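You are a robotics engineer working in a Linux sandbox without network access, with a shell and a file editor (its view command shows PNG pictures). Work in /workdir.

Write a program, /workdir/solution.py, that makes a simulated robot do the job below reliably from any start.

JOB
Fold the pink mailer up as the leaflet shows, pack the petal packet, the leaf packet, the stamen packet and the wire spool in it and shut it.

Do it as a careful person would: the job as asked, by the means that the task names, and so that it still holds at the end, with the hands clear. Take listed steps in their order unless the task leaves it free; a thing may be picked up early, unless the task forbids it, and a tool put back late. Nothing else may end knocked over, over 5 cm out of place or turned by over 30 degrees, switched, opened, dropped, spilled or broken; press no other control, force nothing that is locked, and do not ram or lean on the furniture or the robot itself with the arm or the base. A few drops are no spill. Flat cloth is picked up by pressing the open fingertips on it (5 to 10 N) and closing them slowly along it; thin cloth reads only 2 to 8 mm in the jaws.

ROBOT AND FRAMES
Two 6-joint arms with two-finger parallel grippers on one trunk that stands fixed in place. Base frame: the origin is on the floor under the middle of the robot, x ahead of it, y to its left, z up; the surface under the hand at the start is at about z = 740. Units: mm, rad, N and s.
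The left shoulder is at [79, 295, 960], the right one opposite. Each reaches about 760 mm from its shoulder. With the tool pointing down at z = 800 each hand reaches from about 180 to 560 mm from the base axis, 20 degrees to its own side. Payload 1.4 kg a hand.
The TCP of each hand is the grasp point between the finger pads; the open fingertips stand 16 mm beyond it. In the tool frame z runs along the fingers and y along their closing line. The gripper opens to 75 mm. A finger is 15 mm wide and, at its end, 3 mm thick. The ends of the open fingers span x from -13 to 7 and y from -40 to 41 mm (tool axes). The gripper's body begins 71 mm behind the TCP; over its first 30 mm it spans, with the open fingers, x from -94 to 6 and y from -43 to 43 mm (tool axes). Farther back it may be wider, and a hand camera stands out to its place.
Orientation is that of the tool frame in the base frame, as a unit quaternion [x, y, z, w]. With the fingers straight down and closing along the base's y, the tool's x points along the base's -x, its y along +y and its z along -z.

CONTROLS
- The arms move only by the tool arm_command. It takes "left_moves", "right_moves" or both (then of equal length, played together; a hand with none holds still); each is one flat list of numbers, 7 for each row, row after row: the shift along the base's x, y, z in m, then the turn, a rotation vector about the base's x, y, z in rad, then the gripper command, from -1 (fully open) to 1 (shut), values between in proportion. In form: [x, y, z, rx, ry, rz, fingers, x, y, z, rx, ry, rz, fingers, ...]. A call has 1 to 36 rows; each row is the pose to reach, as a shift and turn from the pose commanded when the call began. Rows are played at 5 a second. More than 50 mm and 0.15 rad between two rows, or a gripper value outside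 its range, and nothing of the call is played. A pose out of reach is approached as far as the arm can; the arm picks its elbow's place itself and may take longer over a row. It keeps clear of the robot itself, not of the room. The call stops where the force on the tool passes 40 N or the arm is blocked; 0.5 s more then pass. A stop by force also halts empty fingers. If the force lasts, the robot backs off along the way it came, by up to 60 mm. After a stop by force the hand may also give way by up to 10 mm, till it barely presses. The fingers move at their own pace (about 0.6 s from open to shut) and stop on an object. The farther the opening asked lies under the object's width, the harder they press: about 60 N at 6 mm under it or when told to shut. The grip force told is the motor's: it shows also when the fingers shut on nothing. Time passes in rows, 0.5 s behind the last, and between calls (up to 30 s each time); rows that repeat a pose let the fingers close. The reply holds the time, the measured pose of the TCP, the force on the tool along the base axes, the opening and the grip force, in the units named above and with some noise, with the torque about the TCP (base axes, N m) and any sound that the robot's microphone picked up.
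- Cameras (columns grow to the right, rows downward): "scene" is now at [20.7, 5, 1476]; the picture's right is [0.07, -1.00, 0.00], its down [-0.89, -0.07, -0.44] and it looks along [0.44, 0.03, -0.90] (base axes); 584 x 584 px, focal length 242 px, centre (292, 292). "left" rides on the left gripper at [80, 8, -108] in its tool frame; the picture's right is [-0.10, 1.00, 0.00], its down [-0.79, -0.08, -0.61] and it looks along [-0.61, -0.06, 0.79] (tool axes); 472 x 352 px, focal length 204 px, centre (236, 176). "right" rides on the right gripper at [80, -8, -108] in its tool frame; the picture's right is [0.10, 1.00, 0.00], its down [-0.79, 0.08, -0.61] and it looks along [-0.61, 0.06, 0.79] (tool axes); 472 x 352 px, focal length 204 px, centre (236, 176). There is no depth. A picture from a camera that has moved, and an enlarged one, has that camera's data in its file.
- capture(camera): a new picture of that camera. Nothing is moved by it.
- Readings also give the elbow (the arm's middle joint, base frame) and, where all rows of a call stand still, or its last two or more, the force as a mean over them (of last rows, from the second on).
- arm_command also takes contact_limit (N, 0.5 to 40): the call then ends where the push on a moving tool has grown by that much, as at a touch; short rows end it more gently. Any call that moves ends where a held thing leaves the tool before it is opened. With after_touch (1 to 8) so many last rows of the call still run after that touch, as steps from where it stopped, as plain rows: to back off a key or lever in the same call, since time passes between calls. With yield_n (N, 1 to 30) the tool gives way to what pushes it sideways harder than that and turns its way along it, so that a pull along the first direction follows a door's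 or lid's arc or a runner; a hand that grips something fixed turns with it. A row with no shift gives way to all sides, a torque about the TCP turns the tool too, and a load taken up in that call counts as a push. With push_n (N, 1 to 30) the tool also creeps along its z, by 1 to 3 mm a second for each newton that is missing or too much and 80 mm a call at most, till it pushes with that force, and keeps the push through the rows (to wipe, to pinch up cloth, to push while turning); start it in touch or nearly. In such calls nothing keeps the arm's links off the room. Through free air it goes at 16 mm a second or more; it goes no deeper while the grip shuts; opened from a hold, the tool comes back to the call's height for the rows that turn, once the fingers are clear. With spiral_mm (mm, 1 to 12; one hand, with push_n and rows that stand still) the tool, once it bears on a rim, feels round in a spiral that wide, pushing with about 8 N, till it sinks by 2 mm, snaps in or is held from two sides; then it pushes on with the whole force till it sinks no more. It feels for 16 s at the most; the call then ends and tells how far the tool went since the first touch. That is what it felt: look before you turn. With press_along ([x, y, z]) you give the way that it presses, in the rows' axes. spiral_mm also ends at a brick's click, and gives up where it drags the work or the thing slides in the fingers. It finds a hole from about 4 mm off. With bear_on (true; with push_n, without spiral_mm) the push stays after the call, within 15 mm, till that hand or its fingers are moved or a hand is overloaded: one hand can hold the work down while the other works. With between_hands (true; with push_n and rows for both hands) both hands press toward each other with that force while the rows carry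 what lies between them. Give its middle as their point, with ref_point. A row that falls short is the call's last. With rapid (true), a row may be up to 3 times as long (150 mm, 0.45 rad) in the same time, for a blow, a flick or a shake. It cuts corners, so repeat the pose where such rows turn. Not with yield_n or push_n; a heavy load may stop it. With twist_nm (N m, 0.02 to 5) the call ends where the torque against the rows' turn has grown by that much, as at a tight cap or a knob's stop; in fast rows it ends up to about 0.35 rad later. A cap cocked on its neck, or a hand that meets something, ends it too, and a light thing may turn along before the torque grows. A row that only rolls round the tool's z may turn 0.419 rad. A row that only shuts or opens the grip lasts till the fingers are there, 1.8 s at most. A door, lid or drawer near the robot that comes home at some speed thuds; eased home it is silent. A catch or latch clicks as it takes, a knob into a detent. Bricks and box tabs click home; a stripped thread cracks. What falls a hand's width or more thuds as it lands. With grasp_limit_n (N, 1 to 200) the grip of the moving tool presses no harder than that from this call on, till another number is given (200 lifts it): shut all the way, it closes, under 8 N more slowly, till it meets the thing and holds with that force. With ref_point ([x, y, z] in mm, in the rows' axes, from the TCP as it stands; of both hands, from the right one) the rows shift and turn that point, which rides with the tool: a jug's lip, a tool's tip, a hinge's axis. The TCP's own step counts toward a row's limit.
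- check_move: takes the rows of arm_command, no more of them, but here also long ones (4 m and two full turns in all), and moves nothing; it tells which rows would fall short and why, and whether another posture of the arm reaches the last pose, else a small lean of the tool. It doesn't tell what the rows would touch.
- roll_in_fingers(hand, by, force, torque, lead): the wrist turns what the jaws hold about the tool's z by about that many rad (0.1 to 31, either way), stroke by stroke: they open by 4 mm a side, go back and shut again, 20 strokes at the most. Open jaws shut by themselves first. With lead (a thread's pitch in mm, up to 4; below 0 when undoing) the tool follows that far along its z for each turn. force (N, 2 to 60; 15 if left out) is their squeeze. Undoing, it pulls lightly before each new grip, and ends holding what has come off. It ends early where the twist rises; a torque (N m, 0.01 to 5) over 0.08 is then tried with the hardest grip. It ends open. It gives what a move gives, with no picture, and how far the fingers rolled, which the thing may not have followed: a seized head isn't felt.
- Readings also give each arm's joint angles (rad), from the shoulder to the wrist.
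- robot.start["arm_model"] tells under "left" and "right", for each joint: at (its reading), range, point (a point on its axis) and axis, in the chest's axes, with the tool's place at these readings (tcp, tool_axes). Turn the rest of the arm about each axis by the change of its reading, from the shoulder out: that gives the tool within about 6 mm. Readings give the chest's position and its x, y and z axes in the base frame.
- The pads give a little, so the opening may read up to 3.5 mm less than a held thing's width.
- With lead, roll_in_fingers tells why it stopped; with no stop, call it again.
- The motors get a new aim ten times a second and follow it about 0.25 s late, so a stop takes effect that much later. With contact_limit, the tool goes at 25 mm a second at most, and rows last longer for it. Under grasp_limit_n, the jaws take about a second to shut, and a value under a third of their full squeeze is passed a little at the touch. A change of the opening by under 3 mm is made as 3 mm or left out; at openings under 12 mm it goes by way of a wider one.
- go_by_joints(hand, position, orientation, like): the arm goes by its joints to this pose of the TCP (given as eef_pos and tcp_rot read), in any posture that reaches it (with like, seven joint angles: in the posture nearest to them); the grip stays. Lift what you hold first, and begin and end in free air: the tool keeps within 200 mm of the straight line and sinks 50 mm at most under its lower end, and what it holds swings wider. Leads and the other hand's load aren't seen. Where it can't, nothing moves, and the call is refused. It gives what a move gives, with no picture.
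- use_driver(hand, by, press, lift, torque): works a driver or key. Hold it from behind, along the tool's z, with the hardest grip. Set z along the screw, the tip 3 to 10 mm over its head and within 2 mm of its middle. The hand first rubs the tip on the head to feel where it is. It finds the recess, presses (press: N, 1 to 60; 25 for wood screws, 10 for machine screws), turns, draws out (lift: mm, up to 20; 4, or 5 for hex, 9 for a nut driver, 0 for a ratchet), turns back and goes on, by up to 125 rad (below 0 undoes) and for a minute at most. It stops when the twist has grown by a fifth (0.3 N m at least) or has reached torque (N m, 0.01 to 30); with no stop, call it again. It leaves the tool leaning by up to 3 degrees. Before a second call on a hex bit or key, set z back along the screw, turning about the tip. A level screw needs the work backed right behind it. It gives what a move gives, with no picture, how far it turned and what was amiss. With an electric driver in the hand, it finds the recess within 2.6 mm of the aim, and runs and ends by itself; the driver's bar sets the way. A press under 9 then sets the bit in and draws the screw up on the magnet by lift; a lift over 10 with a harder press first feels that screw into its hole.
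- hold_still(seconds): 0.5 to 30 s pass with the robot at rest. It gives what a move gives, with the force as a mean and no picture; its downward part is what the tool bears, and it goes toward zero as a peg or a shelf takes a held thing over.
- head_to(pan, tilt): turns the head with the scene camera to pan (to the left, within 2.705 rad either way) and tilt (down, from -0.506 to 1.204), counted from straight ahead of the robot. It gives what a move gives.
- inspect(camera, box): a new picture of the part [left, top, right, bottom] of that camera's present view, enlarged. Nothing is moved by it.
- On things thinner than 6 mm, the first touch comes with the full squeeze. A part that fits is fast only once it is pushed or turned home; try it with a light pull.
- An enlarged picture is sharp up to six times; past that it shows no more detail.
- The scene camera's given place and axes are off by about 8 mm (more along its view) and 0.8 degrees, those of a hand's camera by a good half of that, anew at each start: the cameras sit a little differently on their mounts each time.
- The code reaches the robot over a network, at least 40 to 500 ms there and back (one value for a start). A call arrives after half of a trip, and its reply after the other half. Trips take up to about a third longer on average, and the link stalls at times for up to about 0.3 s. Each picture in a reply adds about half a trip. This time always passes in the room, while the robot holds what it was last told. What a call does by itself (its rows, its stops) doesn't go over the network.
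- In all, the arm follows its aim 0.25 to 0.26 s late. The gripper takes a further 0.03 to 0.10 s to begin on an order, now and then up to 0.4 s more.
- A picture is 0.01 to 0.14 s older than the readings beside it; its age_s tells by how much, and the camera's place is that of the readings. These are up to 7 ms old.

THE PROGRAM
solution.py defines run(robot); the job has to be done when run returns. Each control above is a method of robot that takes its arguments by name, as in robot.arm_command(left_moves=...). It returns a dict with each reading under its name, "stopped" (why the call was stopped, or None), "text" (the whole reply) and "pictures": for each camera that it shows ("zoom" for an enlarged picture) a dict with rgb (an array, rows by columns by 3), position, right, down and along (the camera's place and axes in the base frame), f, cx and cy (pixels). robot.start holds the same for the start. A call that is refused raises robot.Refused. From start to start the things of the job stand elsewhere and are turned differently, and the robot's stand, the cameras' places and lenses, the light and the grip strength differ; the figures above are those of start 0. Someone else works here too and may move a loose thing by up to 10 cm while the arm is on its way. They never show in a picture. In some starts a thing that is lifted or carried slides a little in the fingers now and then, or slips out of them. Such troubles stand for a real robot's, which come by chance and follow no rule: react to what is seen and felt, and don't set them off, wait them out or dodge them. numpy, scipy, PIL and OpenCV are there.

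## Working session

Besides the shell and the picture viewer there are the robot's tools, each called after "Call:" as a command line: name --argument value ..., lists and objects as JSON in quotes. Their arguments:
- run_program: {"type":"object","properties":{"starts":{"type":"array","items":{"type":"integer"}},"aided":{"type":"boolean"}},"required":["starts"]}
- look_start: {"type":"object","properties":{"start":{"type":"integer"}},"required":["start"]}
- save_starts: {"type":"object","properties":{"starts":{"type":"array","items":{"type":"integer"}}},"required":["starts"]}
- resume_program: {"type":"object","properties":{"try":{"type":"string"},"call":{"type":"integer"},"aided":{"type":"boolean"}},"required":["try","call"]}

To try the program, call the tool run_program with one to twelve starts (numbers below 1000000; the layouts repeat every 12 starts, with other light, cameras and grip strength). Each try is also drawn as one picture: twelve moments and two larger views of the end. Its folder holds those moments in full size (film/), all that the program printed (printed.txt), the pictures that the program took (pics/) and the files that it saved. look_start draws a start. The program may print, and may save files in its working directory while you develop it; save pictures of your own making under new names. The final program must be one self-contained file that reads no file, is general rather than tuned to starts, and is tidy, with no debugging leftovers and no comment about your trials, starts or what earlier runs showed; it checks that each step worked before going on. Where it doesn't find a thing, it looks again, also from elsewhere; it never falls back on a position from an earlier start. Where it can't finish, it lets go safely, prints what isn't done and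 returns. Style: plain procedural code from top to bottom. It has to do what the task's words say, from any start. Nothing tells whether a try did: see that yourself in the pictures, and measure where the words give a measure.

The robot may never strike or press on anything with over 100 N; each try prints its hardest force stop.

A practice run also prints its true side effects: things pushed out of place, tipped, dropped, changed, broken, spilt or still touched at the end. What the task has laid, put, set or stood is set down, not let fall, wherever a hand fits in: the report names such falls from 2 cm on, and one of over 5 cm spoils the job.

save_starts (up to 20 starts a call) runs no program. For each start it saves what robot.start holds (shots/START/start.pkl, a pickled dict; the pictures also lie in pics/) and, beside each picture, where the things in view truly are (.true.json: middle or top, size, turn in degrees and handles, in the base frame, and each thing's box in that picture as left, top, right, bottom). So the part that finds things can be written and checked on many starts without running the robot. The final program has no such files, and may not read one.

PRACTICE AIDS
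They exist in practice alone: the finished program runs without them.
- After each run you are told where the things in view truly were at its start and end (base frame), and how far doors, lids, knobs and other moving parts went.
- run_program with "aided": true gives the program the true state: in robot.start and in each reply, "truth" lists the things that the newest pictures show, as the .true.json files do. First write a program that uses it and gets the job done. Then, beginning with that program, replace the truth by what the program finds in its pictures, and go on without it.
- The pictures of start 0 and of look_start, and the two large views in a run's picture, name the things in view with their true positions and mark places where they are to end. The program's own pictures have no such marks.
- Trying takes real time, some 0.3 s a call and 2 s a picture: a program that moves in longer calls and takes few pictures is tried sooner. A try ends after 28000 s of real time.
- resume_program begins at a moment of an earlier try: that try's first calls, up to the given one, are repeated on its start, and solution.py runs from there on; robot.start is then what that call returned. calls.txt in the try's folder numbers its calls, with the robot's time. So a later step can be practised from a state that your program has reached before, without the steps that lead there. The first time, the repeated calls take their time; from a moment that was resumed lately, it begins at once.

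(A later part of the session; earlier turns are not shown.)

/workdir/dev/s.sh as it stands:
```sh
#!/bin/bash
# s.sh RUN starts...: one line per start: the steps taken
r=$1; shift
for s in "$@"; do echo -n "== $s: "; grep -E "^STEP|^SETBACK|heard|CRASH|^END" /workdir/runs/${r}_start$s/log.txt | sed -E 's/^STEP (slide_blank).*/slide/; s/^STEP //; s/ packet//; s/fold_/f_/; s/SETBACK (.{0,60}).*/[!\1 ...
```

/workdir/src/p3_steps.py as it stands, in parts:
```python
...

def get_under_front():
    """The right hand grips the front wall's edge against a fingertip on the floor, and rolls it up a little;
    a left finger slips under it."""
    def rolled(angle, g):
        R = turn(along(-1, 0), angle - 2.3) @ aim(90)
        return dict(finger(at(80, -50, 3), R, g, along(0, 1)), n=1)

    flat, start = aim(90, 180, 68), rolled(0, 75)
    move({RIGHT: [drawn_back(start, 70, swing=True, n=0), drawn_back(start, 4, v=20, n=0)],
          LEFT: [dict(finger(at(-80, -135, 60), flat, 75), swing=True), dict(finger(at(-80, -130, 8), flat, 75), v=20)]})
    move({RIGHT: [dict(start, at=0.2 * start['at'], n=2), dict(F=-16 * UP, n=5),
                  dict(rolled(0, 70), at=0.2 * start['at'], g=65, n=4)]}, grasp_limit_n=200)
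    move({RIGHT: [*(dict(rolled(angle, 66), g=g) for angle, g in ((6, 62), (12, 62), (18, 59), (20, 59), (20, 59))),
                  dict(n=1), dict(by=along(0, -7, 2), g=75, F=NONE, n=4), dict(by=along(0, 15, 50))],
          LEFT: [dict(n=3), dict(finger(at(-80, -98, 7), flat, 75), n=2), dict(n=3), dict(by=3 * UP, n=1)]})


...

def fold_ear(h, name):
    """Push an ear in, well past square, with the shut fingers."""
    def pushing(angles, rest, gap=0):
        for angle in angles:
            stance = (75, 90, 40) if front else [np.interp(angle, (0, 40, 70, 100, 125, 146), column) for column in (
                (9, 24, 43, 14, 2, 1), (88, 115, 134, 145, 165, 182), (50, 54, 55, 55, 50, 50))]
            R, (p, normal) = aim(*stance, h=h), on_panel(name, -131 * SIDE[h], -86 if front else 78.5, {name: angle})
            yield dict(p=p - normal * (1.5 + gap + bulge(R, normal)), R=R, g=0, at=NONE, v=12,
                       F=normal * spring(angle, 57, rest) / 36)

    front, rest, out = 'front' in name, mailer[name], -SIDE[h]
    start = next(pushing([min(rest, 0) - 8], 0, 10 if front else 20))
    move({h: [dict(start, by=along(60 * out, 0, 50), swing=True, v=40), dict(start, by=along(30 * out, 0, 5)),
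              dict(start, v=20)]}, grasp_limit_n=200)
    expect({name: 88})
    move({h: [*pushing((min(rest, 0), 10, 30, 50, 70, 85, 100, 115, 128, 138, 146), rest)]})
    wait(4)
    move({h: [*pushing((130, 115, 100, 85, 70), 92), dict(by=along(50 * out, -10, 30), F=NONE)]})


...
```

Call:
run_program --starts '[0,2,3,4,5,6,10,11]' --aided true

```text
start 0: the program ran to its end; ended at 909 s after 349 calls; force stops 0; side effects: none; picture: runs/047_start0/film.png
truly, at the start (base frame, mm): pink mailer middle [365.0, 81.0, 741.0], turned -89.0 degrees; petal packet middle [385.0, 404.0, 749.0], turned -99.0 degrees; pink mailer inside top [369.0, 81.0, 743.0], turned -89.0 degrees; leaf packet middle [489.0, 312.0, 748.0], turned 140.0 degrees; stamen packet middle [276.0, -341.0, 748.0], turned 123.0 degrees; wire spool middle [445.0, -329.0, 748.0], turned -89.0 degrees; pink mailer left outer wall middle [362.0, 211.0, 741.0], turned to -0.0 degrees (shut 90.0, open 0.0); pink mailer left wall top middle [361.0, 246.0, 741.0], turned to 0.0 degrees (shut 90.0, open 0.0); pink mailer left front ear middle [276.0, 199.0, 741.0], turned to -0.0 degrees (shut 90.0, open 0.0); pink mailer left inner wall middle [361.0, 280.0, 741.0], turned to 0.0 degrees (shut 90.0, open 0.0); pink mailer left back ear middle [449.0, 203.0, 741.0], turned to 0.0 degrees (shut 90.0, open 0.0); pink mailer right front ear middle [282.0, -41.0, 741.0], turned to -0.0 degrees (shut 90.0, open 0.0); pink mailer front wall middle [278.0, 79.0, 741.0], turned to 0.0 degrees (shut 90.0, open 0.0); pink mailer right wall top middle [369.0, -84.0, 741.0], turned to 0.0 degrees (shut 90.0, open 0.0); pink mailer right outer wall middle [368.0, -49.0, 741.0],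 turned to -0.0 degrees (shut 90.0, open 0.0); pink mailer right inner wall middle [370.0, -118.0, 741.0], turned to 0.0 degrees (shut 90.0, open 0.0)
truly, at the end (base frame, mm): pink mailer middle [393.0, 4.0, 741.0], turned -90.0 degrees; petal packet middle [358.0, 444.0, 749.0], turned 179.0 degrees; pink mailer inside top [397.0, 4.0, 743.0], turned -90.0 degrees; leaf packet middle [459.0, 451.0, 748.0], turned -179.0 degrees; stamen packet middle [352.0, -437.0, 748.0], turned 180.0 degrees; wire spool middle [456.0, -439.0, 748.0], turned -60.0 degrees; pink mailer left inner wall middle [392.0, 203.0, 742.0], turned to 0.0 degrees (shut 90.0, open 0.0); pink mailer right inner wall middle [394.0, -195.0, 742.0], turned to -0.1 degrees (shut 90.0, open 0.0); pink mailer left wall top middle [392.0, 169.0, 742.0], turned to -0.1 degrees (shut 90.0, open 0.0); pink mailer right wall top middle [393.0, -161.0, 742.0], turned to 0.0 degrees (shut 90.0, open 0.0); pink mailer left front ear middle [331.0, 124.0, 771.0], turned to -0.6 degrees (shut 90.0, open 0.0); pink mailer left lid wing middle [471.0, 115.0, 858.0], turned to 0.1 degrees (shut 90.0, open 0.0); pink mailer right lid wing middle [470.0, -106.0, 858.0], turned to 5.5 degrees (shut 90.0, open 0.0); pink mailer left outer wall middle [392.0, 134.0, 742.0], turned to 0.2 degrees (shut 90.0, open 0.0); pink mailer right outer wall middle [393.0, -126.0, 742.0], turned to 0.1 degrees (shut 90.0, open 0.0); pink mailer right front ear middle [357.0, -93.0, 775.0], turned to 85.9 degrees (shut 90.0, open 0.0)
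truly, parts that move: pink mailer left outer wall turns from 90 (shut) to 0 (open) degrees: -0 at the start, -0 to 0.8 on the way, 0.2 at the end; pink mailer left wall top turns from 90 (shut) to 0 (open) degrees: 0 at the start, -0.1 to 0.5 on the way, -0.1 at the end; pink mailer left front ear turns from 90 (shut) to 0 (open) degrees: -0 at the start, -10.5 to 0.2 on the way, -0.6 at the end; pink mailer left inner wall turns from 90 (shut) to 0 (open) degrees: 0 at the start, 0 to 0.4 on the way, 0 at the end; pink mailer left back ear turns from 90 (shut) to 0 (open) degrees: 0 at the start, -43.5 to 0.2 on the way, -20.8 at the end; pink mailer right front ear turns from 90 (shut) to 0 (open) degrees: -0 at the start, -10.5 to 153.7 on the way, 85.9 at the end; pink mailer front wall turns from 90 (shut) to 0 (open) degrees: 0 at the start, 0 to 140 on the way, 82.3 at the end; pink mailer right wall top turns from 90 (shut) to 0 (open) degrees: 0 at the start, 0 to 0.2 on the way, 0 at the end
Not done

start 2: the program ran to its end; ended at 1293 s after 522 calls; force stops 0; side effects: none; picture: runs/047_start2/film.png
truly, at the start (base frame, mm): pink mailer middle [496.0, -92.0, 741.0], turned 96.0 degrees; petal packet middle [310.0, 100.0, 749.0], turned -113.0 degrees; pink mailer inside top [492.0, -92.0, 743.0], turned 96.0 degrees; leaf packet middle [493.0, 305.0, 748.0], turned -118.0 degrees; stamen packet middle [354.0, -412.0, 748.0], turned 56.0 degrees; wire spool middle [276.0, -437.0, 748.0], turned -152.0 degrees; pink mailer right lid wing middle [310.0, -1.0, 741.0], turned to 0.0 degrees (shut 90.0, open 0.0); pink mailer left lid wing middle [334.0, -220.0, 741.0], turned to 0.0 degrees (shut 90.0, open 0.0);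 pink mailer right back ear middle [397.0, 18.0, 741.0], turned to 0.0 degrees (shut 90.0, open 0.0); pink mailer left back ear middle [422.0, -221.0, 741.0], turned to 0.0 degrees (shut 90.0, open 0.0); pink mailer lid middle [322.0, -111.0, 741.0], turned to -0.0 degrees (shut 90.0, open 0.0); pink mailer tuck flap middle [240.0, -120.0, 741.0], turned to -0.0 degrees (shut 90.0, open 0.0); pink mailer right inner wall middle [474.0, 106.0, 741.0], turned to 0.0 degrees (shut 90.0, open 0.0); pink mailer right wall top middle [478.0, 72.0, 741.0], turned to 0.0 degrees (shut 90.0, open 0.0); pink mailer right outer wall middle [482.0, 37.0, 741.0], turned to -0.0 degrees (shut 90.0, open 0.0); pink mailer back wall middle [408.0, -101.0, 741.0], turned to -0.0 degrees (shut 90.0, open 0.0)
truly, at the end (base frame, mm): pink mailer middle [353.0, 19.0, 741.0], turned -91.0 degrees; petal packet middle [449.0, 444.0, 749.0], turned -179.0 degrees; pink mailer inside top [357.0, 19.0, 743.0], turned -91.0 degrees; leaf packet middle [344.0, 439.0, 748.0], turned -180.0 degrees; stamen packet middle [455.0, -442.0, 748.0], turned 0.0 degrees; wire spool middle [276.0, -437.0, 748.0], turned -152.0 degrees; pink mailer left lid wing middle [414.0, 128.0, 860.0], turned to 0.1 degrees (shut 90.0, open 0.0); pink mailer left wall top middle [355.0, 115.0, 805.0], turned to 81.7 degrees (shut 90.0, open 0.0); pink mailer left outer wall middle [355.0, 118.0, 773.0], turned to 89.6 degrees (shut 90.0, open 0.0); pink mailer right lid wing middle [413.0, -92.0, 860.0], turned to -11.5 degrees (shut 90.0, open 0.0); pink mailer left inner wall middle [355.0, 111.0, 775.0], turned to 97.6 degrees (shut 90.0, open 0.0); pink mailer right wall top middle [350.0, -76.0, 804.0],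 turned to 91.0 degrees (shut 90.0, open 0.0); pink mailer right outer wall middle [350.0, -79.0, 773.0], turned to 89.6 degrees (shut 90.0, open 0.0); pink mailer right front ear middle [318.0, -75.0, 772.0], turned to 89.5 degrees (shut 90.0, open 0.0); pink mailer right inner wall middle [351.0, -72.0, 773.0], turned to 88.3 degrees (shut 90.0, open 0.0); pink mailer right back ear middle [382.0, -76.0, 772.0], turned to 89.5 degrees (shut 90.0, open 0.0)
truly, parts that move: pink mailer right lid wing turns from 90 (shut) to 0 (open) degrees: 0 at the start, -25.6 to 17.3 on the way, -11.5 at the end; pink mailer left lid wing turns from 90 (shut) to 0 (open) degrees: 0 at the start, 0 to 0.2 on the way, 0.1 at the end; pink mailer right back ear turns from 90 (shut) to 0 (open) degrees: 0 at the start, -49.5 to 154.7 on the way, 89.5 at the end; pink mailer left back ear turns from 90 (shut) to 0 (open) degrees: 0 at the start, -49.5 to 147.8 on the way, 89.5 at the end; pink mailer lid turns from 90 (shut) to 0 (open) degrees: -0 at the start, -8.4 to 4.5 on the way, -0.2 at the end; pink mailer tuck flap turns from 90 (shut) to 0 (open) degrees: -0 at the start, -0.9 to 0.4 on the way, -0.6 at the end; pink mailer right inner wall turns from 90 (shut) to 0 (open) degrees: 0 at the start, -1 to 106.8 on the way, 88.3 at the end; pink mailer right wall top turns from 90 (shut) to 0 (open) degrees: 0 at the start, 0 to 120.9 on the way, 91 at the end
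Setback: a move fell short

start 3: the program ran to its end; ended at 680 s after 318 calls; force stops 0; side effects: none; picture: runs/047_start3/film.png
truly, at the start (base frame, mm): pink mailer middle [392.0, 37.0, 741.0], turned 115.0 degrees; petal packet middle [334.0, 346.0, 749.0], turned 26.0 degrees; pink mailer inside top [388.0, 35.0, 743.0], turned 115.0 degrees; leaf packet middle [482.0, 262.0, 748.0], turned 82.0 degrees; stamen packet middle [596.0, -251.0, 748.0], turned -68.0 degrees; wire spool middle [393.0, -253.0, 748.0], turned 167.0 degrees; pink mailer left back ear middle [365.0, -108.0, 741.0], turned to 0.0 degrees (shut 90.0, open 0.0); pink mailer left lid wing middle [281.0, -137.0, 741.0], turned to 0.0 degrees (shut 90.0, open 0.0); pink mailer back wall middle [312.0, 0.0, 741.0], turned to -0.0 degrees (shut 90.0, open 0.0); pink mailer lid middle [234.0, -37.0, 741.0], turned to -0.0 degrees (shut 90.0, open 0.0); pink mailer left outer wall middle [447.0, -81.0, 741.0], turned to -0.0 degrees (shut 90.0, open 0.0); pink mailer right outer wall middle [337.0, 155.0, 741.0], turned to -0.0 degrees (shut 90.0, open 0.0); pink mailer right wall top middle [322.0, 186.0, 741.0], turned to 0.0 degrees (shut 90.0, open 0.0); pink mailer right back ear middle [263.0, 109.0, 741.0], turned to 0.0 degrees (shut 90.0, open 0.0); pink mailer left wall top middle [462.0, -112.0, 741.0], turned to 0.0 degrees (shut 90.0, open 0.0); pink mailer right inner wall middle [307.0, 217.0, 741.0], turned to 0.0 degrees (shut 90.0, open 0.0)
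truly, at the end (base frame, mm): pink mailer middle [403.0, 41.0, 741.0], turned -146.0 degrees; petal packet middle [358.0, 453.0, 749.0], turned 0.0 degrees; pink mailer inside top [405.0, 37.0, 743.0], turned -146.0 degrees; leaf packet middle [461.0, 456.0, 748.0], turned 2.0 degrees; stamen packet middle [364.0, -432.0, 748.0], turned -180.0 degrees; wire spool middle [477.0, -429.0, 748.0], turned -163.0 degrees; pink mailer right lid wing middle [409.0, -166.0, 742.0], turned to 0.2 degrees (shut 90.0, open 0.0); pink mailer left front ear middle [455.0, 179.0, 743.0], turned to 0.3 degrees (shut 90.0, open 0.0); pink mailer right back ear middle [352.0, -98.0, 742.0], turned to 0.5 degrees (shut 90.0, open 0.0); pink mailer front wall middle [354.0, 113.0, 743.0], turned to 3.1 degrees (shut 90.0, open 0.0); pink mailer tuck flap middle [546.0, -173.0, 742.0], turned to 0.2 degrees (shut 90.0, open 0.0); pink mailer lid middle [500.0, -104.0, 742.0], turned to -0.0 degrees (shut 90.0, open 0.0); pink mailer right inner wall middle [238.0, -70.0, 742.0], turned to -0.1 degrees (shut 90.0, open 0.0); pink mailer right wall top middle [266.0, -51.0, 742.0], turned to 0.0 degrees (shut 90.0, open 0.0); pink mailer left outer wall middle [511.0, 113.0, 742.0], turned to 0.1 degrees (shut 90.0, open 0.0); pink mailer left wall top middle [540.0, 132.0, 742.0], turned to -0.0 degrees (shut 90.0, open 0.0)
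truly, parts that move: pink mailer left back ear turns from 90 (shut) to 0 (open) degrees: 0 at the start, 0 to 0.3 on the way, 0.3 at the end; pink mailer left lid wing turns from 90 (shut) to 0 (open) degrees: 0 at the start, 0 to 0.1 on the way, 0.1 at the end; pink mailer back wall turns from 90 (shut) to 0 (open) degrees: -0 at the start, -0.4 to -0 on the way, 0 at the end; pink mailer lid turns from 90 (shut) to 0 (open) degrees: -0 at the start, -0.1 to 0.3 on the way, -0 at the end; pink mailer left outer wall turns from 90 (shut) to 0 (open) degrees: -0 at the start, -0 to 0.2 on the way, 0.1 at the end; pink mailer right outer wall turns from 90 (shut) to 0 (open) degrees: -0 at the start, -0 to 0.6 on the way, 0.3 at the end; pink mailer right wall top turns from 90 (shut) to 0 (open) degrees: 0 at the start, 0 to 0.2 on the way, 0 at the end; pink mailer right back ear turns from 90 (shut) to 0 (open) degrees: 0 at the start, 0 to 0.5 on the way, 0.5 at the end
Not done

start 4: the program ran to its end; ended at 948 s after 368 calls; force stops 0; side effects: none; picture: runs/047_start4/film.png
truly, at the start (base frame, mm): pink mailer middle [457.0, -83.0, 741.0], turned -87.0 degrees; petal packet middle [401.0, 248.0, 749.0], turned -6.0 degrees; pink mailer inside top [461.0, -82.0, 743.0], turned -87.0 degrees; leaf packet middle [579.0, 212.0, 748.0], turned -8.0 degrees; stamen packet middle [587.0, -330.0, 748.0], turned -20.0 degrees; wire spool middle [418.0, -429.0, 748.0], turned 154.0 degrees; pink mailer right front ear middle [376.0, -207.0, 741.0], turned to -0.0 degrees (shut 90.0, open 0.0); pink mailer left front ear middle [364.0, 33.0, 741.0], turned to -0.0 degrees (shut 90.0, open 0.0); pink mailer front wall middle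 [369.0, -87.0, 741.0], turned to 0.0 degrees (shut 90.0, open 0.0); pink mailer right outer wall middle [463.0, -212.0, 741.0], turned to -0.0 degrees (shut 90.0, open 0.0); pink mailer left inner wall middle [447.0, 116.0, 741.0], turned to 0.0 degrees (shut 90.0, open 0.0); pink mailer left wall top middle [448.0, 82.0, 741.0], turned to 0.0 degrees (shut 90.0, open 0.0); pink mailer right wall top middle [465.0, -247.0, 741.0], turned to 0.0 degrees (shut 90.0, open 0.0); pink mailer left outer wall middle [450.0, 47.0, 741.0], turned to -0.0 degrees (shut 90.0, open 0.0); pink mailer right inner wall middle [467.0, -281.0, 741.0], turned to 0.0 degrees (shut 90.0, open 0.0); pink mailer right back ear middle [549.0, -198.0, 741.0], turned to 0.0 degrees (shut 90.0, open 0.0)
truly, at the end (base frame, mm): pink mailer middle [408.0, 6.0, 741.0], turned -88.0 degrees; petal packet middle [369.0, 449.0, 749.0], turned 1.0 degrees; pink mailer inside top [412.0, 6.0, 743.0], turned -88.0 degrees; leaf packet middle [473.0, 452.0, 748.0], turned 1.0 degrees; stamen packet middle [537.0, -436.0, 748.0], turned 1.0 degrees; wire spool middle [418.0, -429.0, 748.0], turned 154.0 degrees; pink mailer left lid wing middle [464.0, 118.0, 860.0], turned to 0.1 degrees (shut 90.0, open 0.0); pink mailer right lid wing middle [474.0, -102.0, 860.0], turned to -10.8 degrees (shut 90.0, open 0.0); pink mailer right wall top middle [411.0, -89.0, 805.0], turned to 80.4 degrees (shut 90.0, open 0.0); pink mailer left wall top middle [405.0, 101.0, 805.0], turned to 80.2 degrees (shut 90.0, open 0.0); pink mailer right outer wall middle [411.0, -92.0, 773.0], turned to 89.6 degrees (shut 90.0, open 0.0); pink mailer left outer wall middle [405.0, 105.0, 773.0], turned to 89.6 degrees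 (shut 90.0, open 0.0); pink mailer right inner wall middle [411.0, -85.0, 775.0], turned to 98.9 degrees (shut 90.0, open 0.0); pink mailer left inner wall middle [406.0, 97.0, 775.0], turned to 99.0 degrees (shut 90.0, open 0.0); pink mailer left back ear middle [437.0, 102.0, 772.0], turned to 89.5 degrees (shut 90.0, open 0.0); pink mailer tuck flap middle [469.0, 8.0, 942.0], turned to -0.5 degrees (shut 90.0, open 0.0)
truly, parts that move: pink mailer right front ear turns from 90 (shut) to 0 (open) degrees: -0 at the start, -4.7 to 149.3 on the way, 89.5 at the end; pink mailer left front ear turns from 90 (shut) to 0 (open) degrees: -0 at the start, -4.7 to 151.3 on the way, 89.5 at the end; pink mailer front wall turns from 90 (shut) to 0 (open) degrees: 0 at the start, 0 to 137.1 on the way, 88.8 at the end; pink mailer right outer wall turns from 90 (shut) to 0 (open) degrees: -0 at the start, -0 to 90 on the way, 89.6 at the end; pink mailer left inner wall turns from 90 (shut) to 0 (open) degrees: 0 at the start, 0 to 103.6 on the way, 99 at the end; pink mailer left wall top turns from 90 (shut) to 0 (open) degrees: 0 at the start, -0.5 to 98.4 on the way, 80.2 at the end; pink mailer right wall top turns from 90 (shut) to 0 (open) degrees: 0 at the start, 0 to 95.2 on the way, 80.4 at the end; pink mailer left outer wall turns from 90 (shut) to 0 (open) degrees: -0 at the start, -0.6 to 90.4 on the way, 89.6 at the end

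start 5: the program ran to its end; ended at 988 s after 395 calls; force stops 0; side effects: none; picture: runs/047_start5/film.png
truly, at the start (base frame, mm): pink mailer middle [375.0, 28.0, 741.0], turned -63.0 degrees; petal packet middle [414.0, 375.0, 749.0], turned 166.0 degrees; pink mailer inside top [379.0, 29.0, 743.0], turned -63.0 degrees; leaf packet middle [560.0, 277.0, 748.0], turned -22.0 degrees; stamen packet middle [419.0, -349.0, 748.0], turned -17.0 degrees; wire spool middle [609.0, -137.0, 748.0], turned 54.0 degrees; pink mailer left wall top middle [300.0, 174.0, 741.0], turned to 0.0 degrees (shut 90.0, open 0.0); pink mailer left inner wall middle [284.0, 205.0, 741.0], turned to 0.0 degrees (shut 90.0, open 0.0); pink mailer left outer wall middle [315.0, 143.0, 741.0], turned to -0.0 degrees (shut 90.0, open 0.0); pink mailer left back ear middle [397.0, 174.0, 741.0], turned to 0.0 degrees (shut 90.0, open 0.0); pink mailer left front ear middle [243.0, 95.0, 741.0], turned to -0.0 degrees (shut 90.0, open 0.0); pink mailer left lid wing middle [480.0, 206.0, 741.0], turned to 0.0 degrees (shut 90.0, open 0.0); pink mailer right front ear middle [353.0, -119.0, 741.0], turned to -0.0 degrees (shut 90.0, open 0.0); pink mailer back wall middle [453.0, 68.0, 741.0], turned to -0.0 degrees (shut 90.0, open 0.0); pink mailer front wall middle [297.0, -13.0, 741.0], turned to 0.0 degrees (shut 90.0, open 0.0); pink mailer right outer wall middle [435.0, -88.0, 741.0], turned to -0.0 degrees (shut 90.0, open 0.0)
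truly, at the end (base frame, mm): pink mailer middle [403.0, -13.0, 741.0], turned -91.0 degrees; petal packet middle [361.0, 430.0, 749.0], turned 180.0 degrees; pink mailer inside top [407.0, -13.0, 743.0], turned -91.0 degrees; leaf packet middle [482.0, 434.0, 748.0], turned 1.0 degrees; stamen packet middle [361.0, -450.0, 748.0], turned -1.0 degrees; wire spool middle [469.0, -453.0, 748.0], turned 83.0 degrees; pink mailer right inner wall middle [400.0, -212.0, 742.0], turned to -0.1 degrees (shut 90.0, open 0.0); pink mailer left inner wall middle [406.0, 186.0, 742.0], turned to 0.2 degrees (shut 90.0, open 0.0); pink mailer right wall top middle [400.0, -177.0, 742.0], turned to -0.0 degrees (shut 90.0, open 0.0); pink mailer left wall top middle [406.0, 152.0, 742.0], turned to 0.0 degrees (shut 90.0, open 0.0); pink mailer right lid wing middle [478.0, -124.0, 858.0], turned to 5.9 degrees (shut 90.0, open 0.0); pink mailer left lid wing middle [483.0, 96.0, 858.0], turned to 0.1 degrees (shut 90.0, open 0.0); pink mailer right outer wall middle [401.0, -143.0, 742.0], turned to 0.1 degrees (shut 90.0, open 0.0); pink mailer right front ear middle [366.0, -110.0, 775.0], turned to 82.1 degrees (shut 90.0, open 0.0); pink mailer left outer wall middle [405.0, 117.0, 742.0], turned to 0.0 degrees (shut 90.0, open 0.0); pink mailer left front ear middle [369.0, 85.0, 775.0], turned to 85.3 degrees (shut 90.0, open 0.0)
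truly, parts that move: pink mailer left wall top turns from 90 (shut) to 0 (open) degrees: 0 at the start, -1 to 0.5 on the way, 0 at the end; pink mailer left inner wall turns from 90 (shut) to 0 (open) degrees: 0 at the start, 0 to 1.1 on the way, 0.2 at the end; pink mailer left outer wall turns from 90 (shut) to 0 (open) degrees: -0 at the start, -0.3 to 0.8 on the way, 0 at the end; pink mailer left back ear turns from 90 (shut) to 0 (open) degrees: 0 at the start, -41.7 to 9.7 on the way, 9.7 at the end; pink mailer left front ear turns from 90 (shut) to 0 (open) degrees: -0 at the start, -11.6 to 150.2 on the way, 85.3 at the end; pink mailer left lid wing turns from 90 (shut) to 0 (open) degrees: 0 at the start, 0 to 0.1 on the way, 0.1 at the end; pink mailer right front ear turns from 90 (shut) to 0 (open) degrees: -0 at the start, -11.6 to 154.2 on the way, 82.1 at the end; pink mailer back wall turns from 90 (shut) to 0 (open) degrees: -0 at the start, -0.1 to 151.6 on the way, 79.3 at the end
Not done

start 6: the program ran to its end; ended at 1583 s after 574 calls; force stops 0; side effects: none; picture: runs/047_start6/film.png
truly, at the start (base frame, mm): pink mailer middle [472.0, -49.0, 741.0], turned -109.0 degrees; petal packet middle [362.0, 204.0, 749.0], turned 80.0 degrees; pink mailer inside top [476.0, -50.0, 743.0], turned -109.0 degrees; leaf packet middle [599.0, 268.0, 748.0], turned -51.0 degrees; stamen packet middle [490.0, -348.0, 748.0], turned 105.0 degrees; wire spool middle [378.0, -328.0, 748.0], turned -147.0 degrees; pink mailer right front ear middle [351.0, -134.0, 741.0], turned to -0.0 degrees (shut 90.0, open 0.0); pink mailer right outer wall middle [429.0, -172.0, 741.0], turned to -0.0 degrees (shut 90.0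, open 0.0); pink mailer right wall top middle [418.0, -205.0, 741.0], turned to 0.0 degrees (shut 90.0, open 0.0); pink mailer right inner wall middle [406.0, -237.0, 741.0], turned to 0.0 degrees (shut 90.0, open 0.0); pink mailer left front ear middle [430.0, 93.0, 741.0], turned to -0.0 degrees (shut 90.0, open 0.0); pink mailer front wall middle [389.0, -20.0, 741.0], turned to 0.0 degrees (shut 90.0, open 0.0); pink mailer right back ear middle [514.0, -191.0, 741.0], turned to 0.0 degrees (shut 90.0, open 0.0); pink mailer left outer wall middle [515.0, 74.0, 741.0], turned to -0.0 degrees (shut 90.0, open 0.0); pink mailer back wall middle [555.0, -78.0, 741.0], turned to -0.0 degrees (shut 90.0, open 0.0); pink mailer left wall top middle [527.0, 106.0, 741.0], turned to 0.0 degrees (shut 90.0, open 0.0)
truly, at the end (base frame, mm): pink mailer middle [424.0, 11.0, 741.0], turned -89.0 degrees; petal packet middle [475.0, 454.0, 749.0], turned 0.0 degrees; pink mailer inside top [428.0, 11.0, 743.0], turned -89.0 degrees; leaf packet middle [372.0, 452.0, 748.0], turned -1.0 degrees; stamen packet middle [372.0, -432.0, 748.0], turned 1.0 degrees; wire spool middle [481.0, -432.0, 748.0], turned -118.0 degrees; pink mailer left lid wing middle [481.0, 122.0, 860.0], turned to 0.1 degrees (shut 90.0, open 0.0); pink mailer right lid wing middle [488.0, -98.0, 860.0], turned to -12.2 degrees (shut 90.0, open 0.0); pink mailer left wall top middle [423.0, 106.0, 805.0], turned to 80.3 degrees (shut 90.0, open 0.0); pink mailer right wall top middle [425.0, -84.0, 805.0], turned to 84.0 degrees (shut 90.0, open 0.0); pink mailer left front ear middle [391.0, 106.0, 772.0], turned to 89.5 degrees (shut 90.0, open 0.0); pink mailer right outer wall middle [425.0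, -87.0, 773.0], turned to 89.6 degrees (shut 90.0, open 0.0); pink mailer left outer wall middle [423.0, 110.0, 773.0], turned to 89.6 degrees (shut 90.0, open 0.0); pink mailer right inner wall middle [425.0, -80.0, 774.0], turned to 95.3 degrees (shut 90.0, open 0.0); pink mailer left inner wall middle [423.0, 103.0, 775.0], turned to 98.9 degrees (shut 90.0, open 0.0); pink mailer tuck flap middle [483.0, 12.0, 942.0], turned to -0.4 degrees (shut 90.0, open 0.0)
truly, parts that move: pink mailer right front ear turns from 90 (shut) to 0 (open) degrees: -0 at the start, -4.1 to 152.6 on the way, 89.5 at the end; pink mailer right outer wall turns from 90 (shut) to 0 (open) degrees: -0 at the start, -0.1 to 90.5 on the way, 89.6 at the end; pink mailer right wall top turns from 90 (shut) to 0 (open) degrees: 0 at the start, 0 to 138 on the way, 84 at the end; pink mailer right inner wall turns from 90 (shut) to 0 (open) degrees: 0 at the start, -3 to 109.6 on the way, 95.3 at the end; pink mailer left front ear turns from 90 (shut) to 0 (open) degrees: -0 at the start, -4.1 to 148.2 on the way, 89.5 at the end; pink mailer front wall turns from 90 (shut) to 0 (open) degrees: 0 at the start, 0 to 136.8 on the way, 89.2 at the end; pink mailer right back ear turns from 90 (shut) to 0 (open) degrees: 0 at the start, -55 to 155.6 on the way, 89.5 at the end; pink mailer left outer wall turns from 90 (shut) to 0 (open) degrees: -0 at the start, -0.1 to 90.4 on the way, 89.6 at the end

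start 10: the program ran to its end; ended at 1002 s after 404 calls; force stops 0; side effects: none; picture: runs/047_start10/film.png
truly, at the start (base frame, mm): pink mailer middle [338.0, 95.0, 741.0], turned -96.0 degrees; petal packet middle [455.0, 385.0, 749.0], turned -42.0 degrees; pink mailer inside top [342.0, 94.0, 743.0], turned -96.0 degrees; leaf packet middle [326.0, 397.0, 748.0], turned -118.0 degrees; stamen packet middle [490.0, -230.0, 748.0], turned -122.0 degrees; wire spool middle [298.0, -198.0, 748.0], turned -51.0 degrees; pink mailer right front ear middle [240.0, -16.0, 741.0], turned to -0.0 degrees (shut 90.0, open 0.0); pink mailer left outer wall middle [351.0, 224.0, 741.0], turned to -0.0 degrees (shut 90.0, open 0.0); pink mailer left wall top middle [355.0, 259.0, 741.0], turned to 0.0 degrees (shut 90.0, open 0.0); pink mailer right outer wall middle [325.0, -35.0, 741.0], turned to -0.0 degrees (shut 90.0, open 0.0); pink mailer left front ear middle [264.0, 223.0, 741.0], turned to -0.0 degrees (shut 90.0, open 0.0); pink mailer right wall top middle [322.0, -69.0, 741.0], turned to 0.0 degrees (shut 90.0, open 0.0); pink mailer left inner wall middle [358.0, 293.0, 741.0], turned to 0.0 degrees (shut 90.0, open 0.0); pink mailer right inner wall middle [318.0, -104.0, 741.0], turned to 0.0 degrees (shut 90.0, open 0.0); pink mailer left back ear middle [436.0, 205.0, 741.0], turned to 0.0 degrees (shut 90.0, open 0.0); pink mailer front wall middle [251.0, 103.0, 741.0], turned to 0.0 degrees (shut 90.0, open 0.0)
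truly, at the end (base frame, mm): pink mailer middle [387.0, 5.0, 741.0], turned -91.0 degrees; petal packet middle [514.0, 448.0, 749.0], turned -1.0 degrees; pink mailer inside top [391.0, 5.0, 743.0], turned -91.0 degrees; leaf packet middle [362.0, 448.0, 748.0], turned 178.0 degrees; stamen packet middle [340.0, -433.0, 748.0], turned 179.0 degrees; wire spool middle [454.0, -436.0, 748.0], turned -21.0 degrees; pink mailer right lid wing middle [448.0, -106.0, 860.0], turned to -10.9 degrees (shut 90.0, open 0.0); pink mailer left lid wing middle [448.0, 114.0, 860.0], turned to 0.1 degrees (shut 90.0, open 0.0); pink mailer right wall top middle [385.0, -90.0, 805.0], turned to 80.3 degrees (shut 90.0, open 0.0); pink mailer left wall top middle [389.0, 100.0, 805.0], turned to 80.1 degrees (shut 90.0, open 0.0); pink mailer right outer wall middle [385.0, -94.0, 773.0], turned to 89.6 degrees (shut 90.0, open 0.0); pink mailer right inner wall middle [385.0, -87.0, 775.0], turned to 99.0 degrees (shut 90.0, open 0.0); pink mailer left outer wall middle [389.0, 103.0, 773.0], turned to 89.6 degrees (shut 90.0, open 0.0); pink mailer right back ear middle [417.0, -91.0, 772.0], turned to 89.5 degrees (shut 90.0, open 0.0); pink mailer left inner wall middle [389.0, 96.0, 775.0], turned to 99.1 degrees (shut 90.0, open 0.0); pink mailer left back ear middle [421.0, 99.0, 772.0], turned to 89.5 degrees (shut 90.0, open 0.0)
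truly, parts that move: pink mailer right front ear turns from 90 (shut) to 0 (open) degrees: -0 at the start, -8.3 to 156.2 on the way, 89.5 at the end; pink mailer left outer wall turns from 90 (shut) to 0 (open) degrees: -0 at the start, -0 to 90.4 on the way, 89.6 at the end; pink mailer left wall top turns from 90 (shut) to 0 (open) degrees: 0 at the start, -0.4 to 98.5 on the way, 80.1 at the end; pink mailer right outer wall turns from 90 (shut) to 0 (open) degrees: -0 at the start, -11.1 to 90.4 on the way, 89.6 at the end; pink mailer left front ear turns from 90 (shut) to 0 (open) degrees: -0 at the start, -8.3 to 151.3 on the way, 89.5 at the end; pink mailer right wall top turns from 90 (shut) to 0 (open) degrees: 0 at the start, -5.9 to 96.1 on the way, 80.3 at the end; pink mailer left inner wall turns from 90 (shut) to 0 (open) degrees: 0 at the start, 0 to 111.2 on the way, 99.1 at the end; pink mailer right inner wall turns from 90 (shut) to 0 (open) degrees: 0 at the start, -0.4 to 110.7 on the way, 99 at the end

start 11: the program ran to its end; ended at 939 s after 386 calls; force stops 0; side effects: none; picture: runs/047_start11/film.png
truly, at the start (base frame, mm): pink mailer middle [376.0, -20.0, 741.0], turned -168.0 degrees; petal packet middle [261.0, 221.0, 749.0], turned -69.0 degrees; pink mailer inside top [377.0, -23.0, 743.0], turned -168.0 degrees; leaf packet middle [398.0, 224.0, 748.0], turned 54.0 degrees; stamen packet middle [590.0, -398.0, 748.0], turned -154.0 degrees; wire spool middle [343.0, -364.0, 748.0], turned -127.0 degrees; pink mailer front wall middle [357.0, 66.0, 741.0], turned to 0.0 degrees (shut 90.0, open 0.0); pink mailer right front ear middle [240.0, 40.0, 741.0], turned to -0.0 degrees (shut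 90.0, open 0.0); pink mailer right back ear middle [277.0, -130.0, 741.0], turned to 0.0 degrees (shut 90.0, open 0.0); pink mailer right lid wing middle [305.0, -214.0, 741.0], turned to 0.0 degrees (shut 90.0, open 0.0); pink mailer left front ear middle [475.0, 91.0, 741.0], turned to -0.0 degrees (shut 90.0, open 0.0); pink mailer back wall middle [395.0, -106.0, 741.0], turned to -0.0 degrees (shut 90.0, open 0.0); pink mailer lid middle [413.0, -190.0, 741.0], turned to -0.0 degrees (shut 90.0, open 0.0); pink mailer right outer wall middle [249.0, -47.0, 741.0], turned to -0.0 degrees (shut 90.0, open 0.0); pink mailer right wall top middle [215.0, -55.0, 741.0], turned to -0.0 degrees (shut 90.0, open 0.0); pink mailer right inner wall middle [181.0, -62.0, 741.0], turned to -0.0 degrees (shut 90.0, open 0.0)
truly, at the end (base frame, mm): pink mailer middle [422.0, 7.0, 741.0], turned -90.0 degrees; petal packet middle [499.0, 449.0, 749.0], turned 1.0 degrees; pink mailer inside top [426.0, 7.0, 743.0], turned -90.0 degrees; leaf packet middle [387.0, 447.0, 748.0], turned 0.0 degrees; stamen packet middle [487.0, -433.0, 748.0], turned 179.0 degrees; wire spool middle [383.0, -430.0, 748.0], turned -97.0 degrees; pink mailer left lid wing middle [481.0, 117.0, 860.0], turned to 0.2 degrees (shut 90.0, open 0.0); pink mailer right lid wing middle [484.0, -103.0, 860.0], turned to -10.3 degrees (shut 90.0, open 0.0); pink mailer right wall top middle [421.0, -88.0, 805.0], turned to 80.3 degrees (shut 90.0, open 0.0); pink mailer left wall top middle [422.0, 102.0, 805.0], turned to 81.5 degrees (shut 90.0, open 0.0); pink mailer right front ear middle [389.0, -88.0, 772.0], turned to 89.5 degrees (shut 90.0, open 0.0); pink mailer right outer wall middle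 [421.0, -92.0, 773.0], turned to 89.6 degrees (shut 90.0, open 0.0); pink mailer right inner wall middle [421.0, -85.0, 775.0], turned to 99.0 degrees (shut 90.0, open 0.0); pink mailer left inner wall middle [422.0, 98.0, 775.0], turned to 97.8 degrees (shut 90.0, open 0.0); pink mailer right back ear middle [453.0, -88.0, 772.0], turned to 89.5 degrees (shut 90.0, open 0.0); pink mailer tuck flap middle [483.0, 7.0, 942.0], turned to -0.5 degrees (shut 90.0, open 0.0)
truly, parts that move: pink mailer front wall turns from 90 (shut) to 0 (open) degrees: 0 at the start, -0.1 to 138.3 on the way, 88.8 at the end; pink mailer right front ear turns from 90 (shut) to 0 (open) degrees: -0 at the start, -6.9 to 155.8 on the way, 89.5 at the end; pink mailer right back ear turns from 90 (shut) to 0 (open) degrees: 0 at the start, -34.3 to 151.6 on the way, 89.5 at the end; pink mailer right lid wing turns from 90 (shut) to 0 (open) degrees: 0 at the start, -25.6 to 17.2 on the way, -10.3 at the end; pink mailer left front ear turns from 90 (shut) to 0 (open) degrees: -0 at the start, -6.9 to 158.7 on the way, 89.5 at the end; pink mailer back wall turns from 90 (shut) to 0 (open) degrees: -0 at the start, -0.1 to 149.8 on the way, 88.4 at the end; pink mailer lid turns from 90 (shut) to 0 (open) degrees: -0 at the start, -6.9 to 4.3 on the way, -0.5 at the end; pink mailer right outer wall turns from 90 (shut) to 0 (open) degrees: -0 at the start, -0 to 90 on the way, 89.6 at the end
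```

```bash
cd /workdir; dev/s.sh 047 0 2 3 4 5 6 10 11 | sed -E 's/park [a-z ]+;//g; s/calibrate;//; s/END t=([0-9]+).*/END \1/; s/right/R/g; s/left/L/g'; for s in 0 2 3 4 5 6 10 11; do echo -n "$s: "; grep TRIAL runs/047_start$s/log.txt | sed 's/TRIAL //; s/ rest.*//; s/roll/r/; s/^\(.\) -\?[0-9]*\//\1 /' | tr '\n' '|'; echo; done
```

```text
== 0: slide;slide;raise_front;slide;raise_front;f_front;raise_back;f_back;f_ears R Rbe,Rfe;f_ears R Rbe;f_ears R Rbe;f_ears R Rbe;f_ears R Rbe;f_ears R Rbe;f_ears R Rbe;END 908

== 2: slide;slide;slide;slide;slide;slide;raise_front;slide;raise_front;raise_front;f_front;raise_back;f_back;f_ears R Rbe,Rfe;f_ears R Rbe;f_ears R Rbe;f_ears R Rbe;f_ears L Lbe,Lfe;raise_side R;raise_side R;raise_side R;R_lid R;f_side R;R_lid R;f_side R;R_lid R;f_side R;<click, click>;raise_side L;f_side L;  NOTE 503 ["L hand out of reach, approached as far as the arm can: row 15 (row 15: the arm would meet the robot's body; short by 18.0 mm and 0.052 rad)", 'heard: click, click'];[!a move fell short];END 1293

== 3: slide;slide;slide;slide;slide;raise_front;slide;raise_front;raise_front;raise_front;raise_front;raise_front;raise_front;END 680

== 4: slide;slide;slide;raise_front;raise_front;raise_front;f_front;raise_back;f_back;f_ears R Rbe,Rfe;f_ears L Lbe,Lfe;raise_side R;R_lid R;f_side R;press_side R;<click, click>;raise_side L;f_side L;f_side L;<click, click>;END 948

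== 5: slide;slide;raise_front;slide;raise_front;slide;raise_front;f_front;raise_back;f_back;f_ears R Rbe,Rfe;f_ears R Rbe;f_ears R Rbe;f_ears L Lbe,Lfe;f_ears L Lbe;f_ears L Lbe;f_ears L Lbe;f_ears L Lbe;f_ears L Lbe;f_ears L Lbe;END 988

== 6: slide;slide;slide;slide;raise_front;raise_front;raise_front;raise_front;raise_front;f_front;raise_back;f_back;f_ears R Rbe,Rfe;f_ears R Rbe;f_ears L Lbe,Lfe;raise_side R;f_ears R Rfe;raise_side R;f_ears R Rfe;raise_side R;R_lid R;f_side R;raise_side R;R_lid R;f_side R;press_side R;press_side R;R_lid R;f_side R;<click, click>;raise_side L;f_side L;press_side L;f_side L;press_side L;<click, click>;END 1583

== 10: slide;slide;slide;raise_front;raise_front;f_front;raise_back;f_back;f_ears R Rbe,Rfe;f_ears R Rbe;f_ears R Rbe;f_ears L Lbe,Lfe;raise_side R;R_lid R;f_side R;<click, click>;raise_side L;f_side L;f_side L;<click, click>;END 1002

== 11: slide;raise_front;slide;raise_front;f_front;raise_back;f_back;f_ears R Rbe,Rfe;f_ears R Rbe;f_ears R Rbe;f_ears R Rbe;f_ears L Lbe,Lfe;raise_side R;R_lid R;f_side R;press_side R;<click, click>;raise_side L;f_side L;<click, click>;END 939

0: G g67/12N 17/g60/6N r14|A g67/7N 18/g61/7N r14|B g66/3N 4/g58/0N r13|C g63/7N 21/g58/10N r14|E g66/15N 18/g59/8N r14|
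2: E g67/16N 16/g60/8N r14|G g66/6N 16/g60/6N r14|A g67/11N 17/g60/7N r13|B g65/0N 1/g58/0N r13|C g64/12N 18/g60/23N r14|
3: E g66/11N 17/g60/6N r14|G g66/7N 0/g58/0N r15|A g66/6N 16/g60/5N r14|B g65/3N 2/g58/0N r13|C g64/13N 18/g58/7N r14|
4: C g63/5N 0/g55/0N r15|E g65/7N 16/g59/6N r14|G g66/10N 0/g59/0N r15|A g66/5N 0/g59/0N r15|B g66/2N 0/g59/0N r14|
5: A g67/12N 0/g58/0N r15|B g65/0N 0/g59/0N r14|C g64/13N 16/g58/11N r14|E g66/8N 17/g60/8N r14|G g67/12N 18/g60/6N r14|
6: A g67/9N 17/g60/7N r13|B g66/9N 1/g58/0N r13|C g64/9N 18/g57/8N r14|E g65/6N 18/g60/9N r13|G g65/3N 19/g60/7N r14|
10: A g66/6N 0/g58/0N r15|B g64/0N 15/g60/5N r13|C g64/10N 17/g60/23N r14|E g65/8N 19/g59/10N r15|G g65/3N 19/g60/6N r14|
11: C g64/12N 16/g60/23N r14|E g65/2N 16/g60/7N r14|G g66/7N 17/g60/7N r13|A g66/9N 16/g60/4N r14|B g65/2N 1/g59/0N r14|
```

```bash
cd /workdir; for s in 0 5 2 11 4; do echo "== $s"; n=$(grep -n "STEP fold_ears" runs/047_start$s/log.txt | head -1 | cut -d: -f1); sed -n "$((n-1)),\$p" runs/047_start$s/log.txt | sed '/STEP raise_side/,$d' | grep "fold_ear:1[25]\|LOOK" | grep -v "(1[23].,-[89]\|(-1[23].,-[89]\|[(-]6.,-3\|[(-]7.,-3" | sed -E 's/^LOOK #[0-9]+ t=[0-9]+ F=[0-9]+/   LOOK/; s/fold_ear//; s/ g0 / /; s/u0.00[0-9]//; s/[LR]fe=[-0-9]+ //g; s/[LR]W=[-0-9]+ //g' | head -$([ $s = 5 ] && echo 18 || echo 9) | cut -c1-120; done
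```

```text
== 0
   LOOK K=92 lid=-1 Lbe=-21 Rbe=-23 x=389 y=51 b=-42  | ERR  
  #267 :12 r(107,107,27) e(0,1,2) f2 | 
  #268 :15 r(57,40,32) e(-11,9,9) f4 | K=83 Rbe=18
   LOOK K=85 Lbe=-21 Rbe=18 x=398 y=3  | ERR  
  #283 :12 r(127,95,19) e(0,1,-2) f6 | 
  #284 :15 r(59,43,35) e(-9,10,9) f4 | K=81 Rbe=24
   LOOK K=82 lid=1 Lbe=-22 Rbe=26 x=401 y=1 b=1  | ERR  
  #295 :12 r(129,99,21) e(3,3,3) f4 | 
  #296 :15 r(58,45,36) e(-10,9,9) f4 | Rfe=85
== 5
   LOOK K=90 lid=-2 Lbe=-19 Rbe=-20 x=386 y=52 b=-39  | ERR  
  #273 :12 r(110,106,22) e(1,0,-2) f5 | 
  #274 :15 r(57,41,32) e(-11,9,9) f4 | K=82 Rbe=25
   LOOK K=83 lid=1 Lbe=-20 Rbe=26 x=397 y=2  | ERR  
  #289 :12 r(126,93,16) e(-0,-2,-3) f5 | 
  #290 :15 r(57,42,35) e(-11,8,8) f5 | Rbe=31
   LOOK K=82 lid=1 Lbe=-19 Rbe=32 x=402 y=-1  | ERR  
  #301 :12 r(127,95,17) e(0,-1,-1) f5 | 
  #302 :15 r(59,40,33) e(-9,5,6) f4 | K=74 Rbe=154
   LOOK K=74 lid=2 Lbe=-18 Rbe=91 x=402  | ERR  
  #313 :12 l(-111,111,12) e(-0,0,3) f4 | Lbe=-17
  #314 :15 l(-58,46,38) e(9,7,9) f5 | Lbe=7 K=78 x=398
   LOOK K=78 lid=2 Lbe=6 Rbe=90 x=398 y=2  | ERR  
  #329 :12 l(-127,100,19) e(-1,2,3) f5 | 
  #330 :15 l(-58,45,37) e(10,8,9) f4 | Lbe=9 K=80
   LOOK K=78 lid=4 Lbe=11 Rbe=90 x=398  | ERR  
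  #341 :12 l(-127,100,18) e(-1,2,2) f6 | 
  #342 :15 l(-58,44,37) e(10,7,9) f3 | 
== 2
   LOOK K=92 Lbe=-22 Rbe=-26 x=385 y=49 b=-42  | ERR y-3 
  #300 :12 r(104,109,30) e(-1,2,4) f5 | 
  #301 :15 r(57,40,34) e(-12,10,11) f4 | Rbe=10 K=85
   LOOK K=88 lid=-2 Lbe=-24 Rbe=10 x=396 y=1  | ERR  
  #316 :12 r(128,91,21) e(1,-2,-1) f4 | 
  #317 :15 r(58,43,35) e(-10,10,10) f3 | Rbe=24 K=83
   LOOK K=85 lid=-1 Lbe=-24 Rbe=24 x=399  | ERR  
  #328 :12 r(127,95,22) e(0,0,2) f5 | 
  #329 :15 r(58,43,36) e(-10,9,10) f5 | Rfe=73
== 11
   LOOK K=91 lid=-2 Lbe=-17 Rbe=-20 x=391 y=51 b=-41  | ERR y-2 
  #246 :12 r(111,105,24) e(0,-0,-0) f6 | 
  #247 :15 r(57,39,33) e(-11,9,10) f4 | Rbe=21 K=83
  #251 :15 r(68,-40,30) e(-1,-8,-2) f6 | Rfe=156
   LOOK K=84 Lbe=-16 Rbe=22 x=398 y=3 b=1  | ERR  
  #262 :12 r(126,94,19) e(0,-1,-1) f5 | 
  #263 :15 r(57,42,35) e(-11,8,9) f5 | Rbe=23 K=80
   LOOK K=82 Lbe=-16 Rbe=22 x=402 b=1  | ERR y-2 
  #274 :12 r(128,98,22) e(2,2,4) f5 | 
== 4
   LOOK K=88 lid=4 Lbe=-20 Rbe=-21 x=390 y=54 b=-42  | ERR  
  #252 :12 r(109,107,22) e(1,0,0) f6 | 
  #253 :15 r(60,40,32) e(-8,8,8) f5 | Rbe=153 K=74
   LOOK K=75 lid=2 Lbe=-20 Rbe=90 x=397  | ERR y-2 
  #268 :12 l(-112,113,13) e(-3,1,3) f4 | 
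  #269 :15 l(-61,44,35) e(7,6,6) f5 | Lbe=152 K=68
   LOOK K=68 lid=4 Lbe=90 Rbe=90 x=399 y=2 b=1  | ERR y-3 
```

```bash
cd /workdir; for s in 3 6; do n=$(grep -n "STEP raise_front" runs/047_start$s/log.txt | sed -n 2p | cut -d: -f1); sed -n "$n,\$p" runs/047_start$s/log.txt | sed '/STEP fold_front/,$d' | grep "get_under_front:1[02]" | sed 's/get_under_front//' | cut -c1-130 | paste - - | head -5; done; grep -A12 "STEP raise_side right" runs/047_start2/log.txt | grep "raise_side:[12][0-9]\|LOOK" | cut -c1-150 | head -22
```

```text
  #260 :10 r(80,-89,1) e(-0,-4,-0) g67 f16 | 	  #261 :12 r(83,-75,63) e(3,-2,-2) g75 f2 l(-78,-84,44) e(2,-1,-1) g75 f4 | x=397 y=37
  #270 :10 r(81,-89,2) e(1,-4,0) g65 f15 | 	  #271 :12 r(83,-75,63) e(3,-1,-2) g75 f3 l(-78,-84,44) e(2,-0,-0) g75 f4 | 
  #280 :10 r(81,-89,2) e(1,-4,0) g66 f14 | 	  #281 :12 r(82,-75,63) e(2,-2,-2) g75 f2 l(-78,-84,44) e(2,0,-1) g75 f5 | x=400 y=34
  #290 :10 r(80,-89,2) e(0,-4,-0) g65 f16 | 	  #291 :12 r(82,-75,64) e(2,-2,-1) g75 f2 l(-78,-84,45) e(2,0,0) g75 f3 | x=402 y=31
  #300 :10 r(81,-89,1) e(1,-4,-0) g66 f15 | y=33	  #301 :12 r(82,-75,65) e(2,-2,-0) g75 f4 l(-78,-84,44) e(2,-0,-1) g75 f4 | y=30
  #224 :10 r(80,-88,1) e(0,-3,-0) g65 f17 | 	  #225 :12 r(83,-76,61) e(3,-3,-4) g75 f2 l(-78,-84,43) e(2,-0,-2) g75 f4 | x=438
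  #234 :10 r(80,-90,2) e(0,-5,0) g65 f16 | x=436	  #235 :12 r(82,-76,63) e(2,-3,-2) g75 f2 l(-79,-84,44) e(1,0,-1) g75 f4 | x=438
  #244 :10 r(81,-88,2) e(1,-3,-0) g65 f15 | 	  #245 :12 r(85,-76,61) e(5,-2,-4) g75 f3 l(-79,-84,44) e(1,-0,-1) g75 f4 | 
  #254 :10 r(78,-89,2) e(-2,-4,0) g65 f17 | 	  #255 :12 r(82,-75,60) e(2,-2,-5) g75 f3 l(-79,-85,41) e(1,-1,-4) g75 f4 | F=9 y=35 tilt=2
  #367 raise_side:14 r(231,-5,45) e(-0,3,2) g75 f4 l(-46,-58,32) e(-1,2,-1) g2 f3 | LO=7 y=4 tilt=7
  #368 raise_side:17 r(182,-11,43) e(1,-3,-2) g75 f4 | 
  #369 raise_side:18 l(-36,-58,27) e(6,2,2) g2 f11 | RI=2 RS=2 RO=5 LO=1 y=1 tilt=0
  #370 raise_side:20 r(73,-10,132) e(-2,-2,0) g75 f5 | RO=0
  #372 raise_side:22 r(194,-5,120) e(-2,3,1) g75 f4 | RI=-1 RS=32
  #373 raise_side:23 l(-89,-63,95) e(1,-0,0) g56 f3 | F=80
LOOK #375 t=876 F=81 K=72 lid=2 Lfe=94 Lbe=86 LW=-1 RO=2 RS=30 Rfe=68 Rbe=90 RW=4 x=401 b=1 u0.000 | ERR  
  #380 raise_side:14 r(231,-7,45) e(0,1,2) g75 f4 l(-44,-59,32) e(1,2,-1) g2 f3 | LO=7 tilt=7
  #381 raise_side:17 r(139,-9,39) e(3,-1,-2) g75 f6 | RI=8 RS=105 RO=15 x=403 y=5
  #382 raise_side:18 l(-39,-57,28) e(3,4,2) g2 f14 | RS=98 RO=12 LO=1 tilt=0
  #383 raise_side:20 r(107,2,60) e(20,10,-28) g75 f12 | RI=0 RS=52 RO=30 Rfe=72 F=83 x=415 y=13 b=4
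  #385 raise_side:22 r(172,-7,80) e(-1,1,0) g75 f5 | RS=47 RO=24 K=75
  #386 raise_side:23 l(-90,-63,94) e(0,-0,-1) g56 f2 | F=80
LOOK #388 t=914 F=80 K=74 lid=3 Lfe=94 Lbe=86 RO=28 RS=34 RI=9 Rfe=83 Rbe=90 RW=3 x=413 y=11 b=3 u0.000 | ERR RI+9 RS-12 
  #393 raise_side:14 r(231,-7,45) e(0,1,2) g75 f4 l(-46,-59,32) e(-3,1,-1) g2 f3 | LO=7 y=4 tilt=7
  #394 raise_side:17 r(138,-8,41) e(2,-0,-0) g75 f6 | RS=50 RO=50
  #395 raise_side:18 l(-36,-57,26) e(3,2,1) g2 f14 | RS=63 LO=1 x=401 tilt=0
  #396 raise_side:20 r(86,-12,87) e(-1,-4,-1) g75 f6 | RS=54 RO=83 Rfe=89
  #398 raise_side:22 r(172,-8,79) e(-0,0,-0) g75 f4 | RO=43 Rfe=84
  #399 raise_side:23 l(-88,-62,95) e(-0,-0,-0) g56 f3 | F=80
LOOK #401 t=951 F=82 K=74 lid=4 Lfe=95 Lbe=87 LW=1 RO=46 RS=32 RI=20 Rfe=83 Rbe=90 RW=2 x=400 y=2 b=1 u0.001 | ERR RI+18 RS-21 
```

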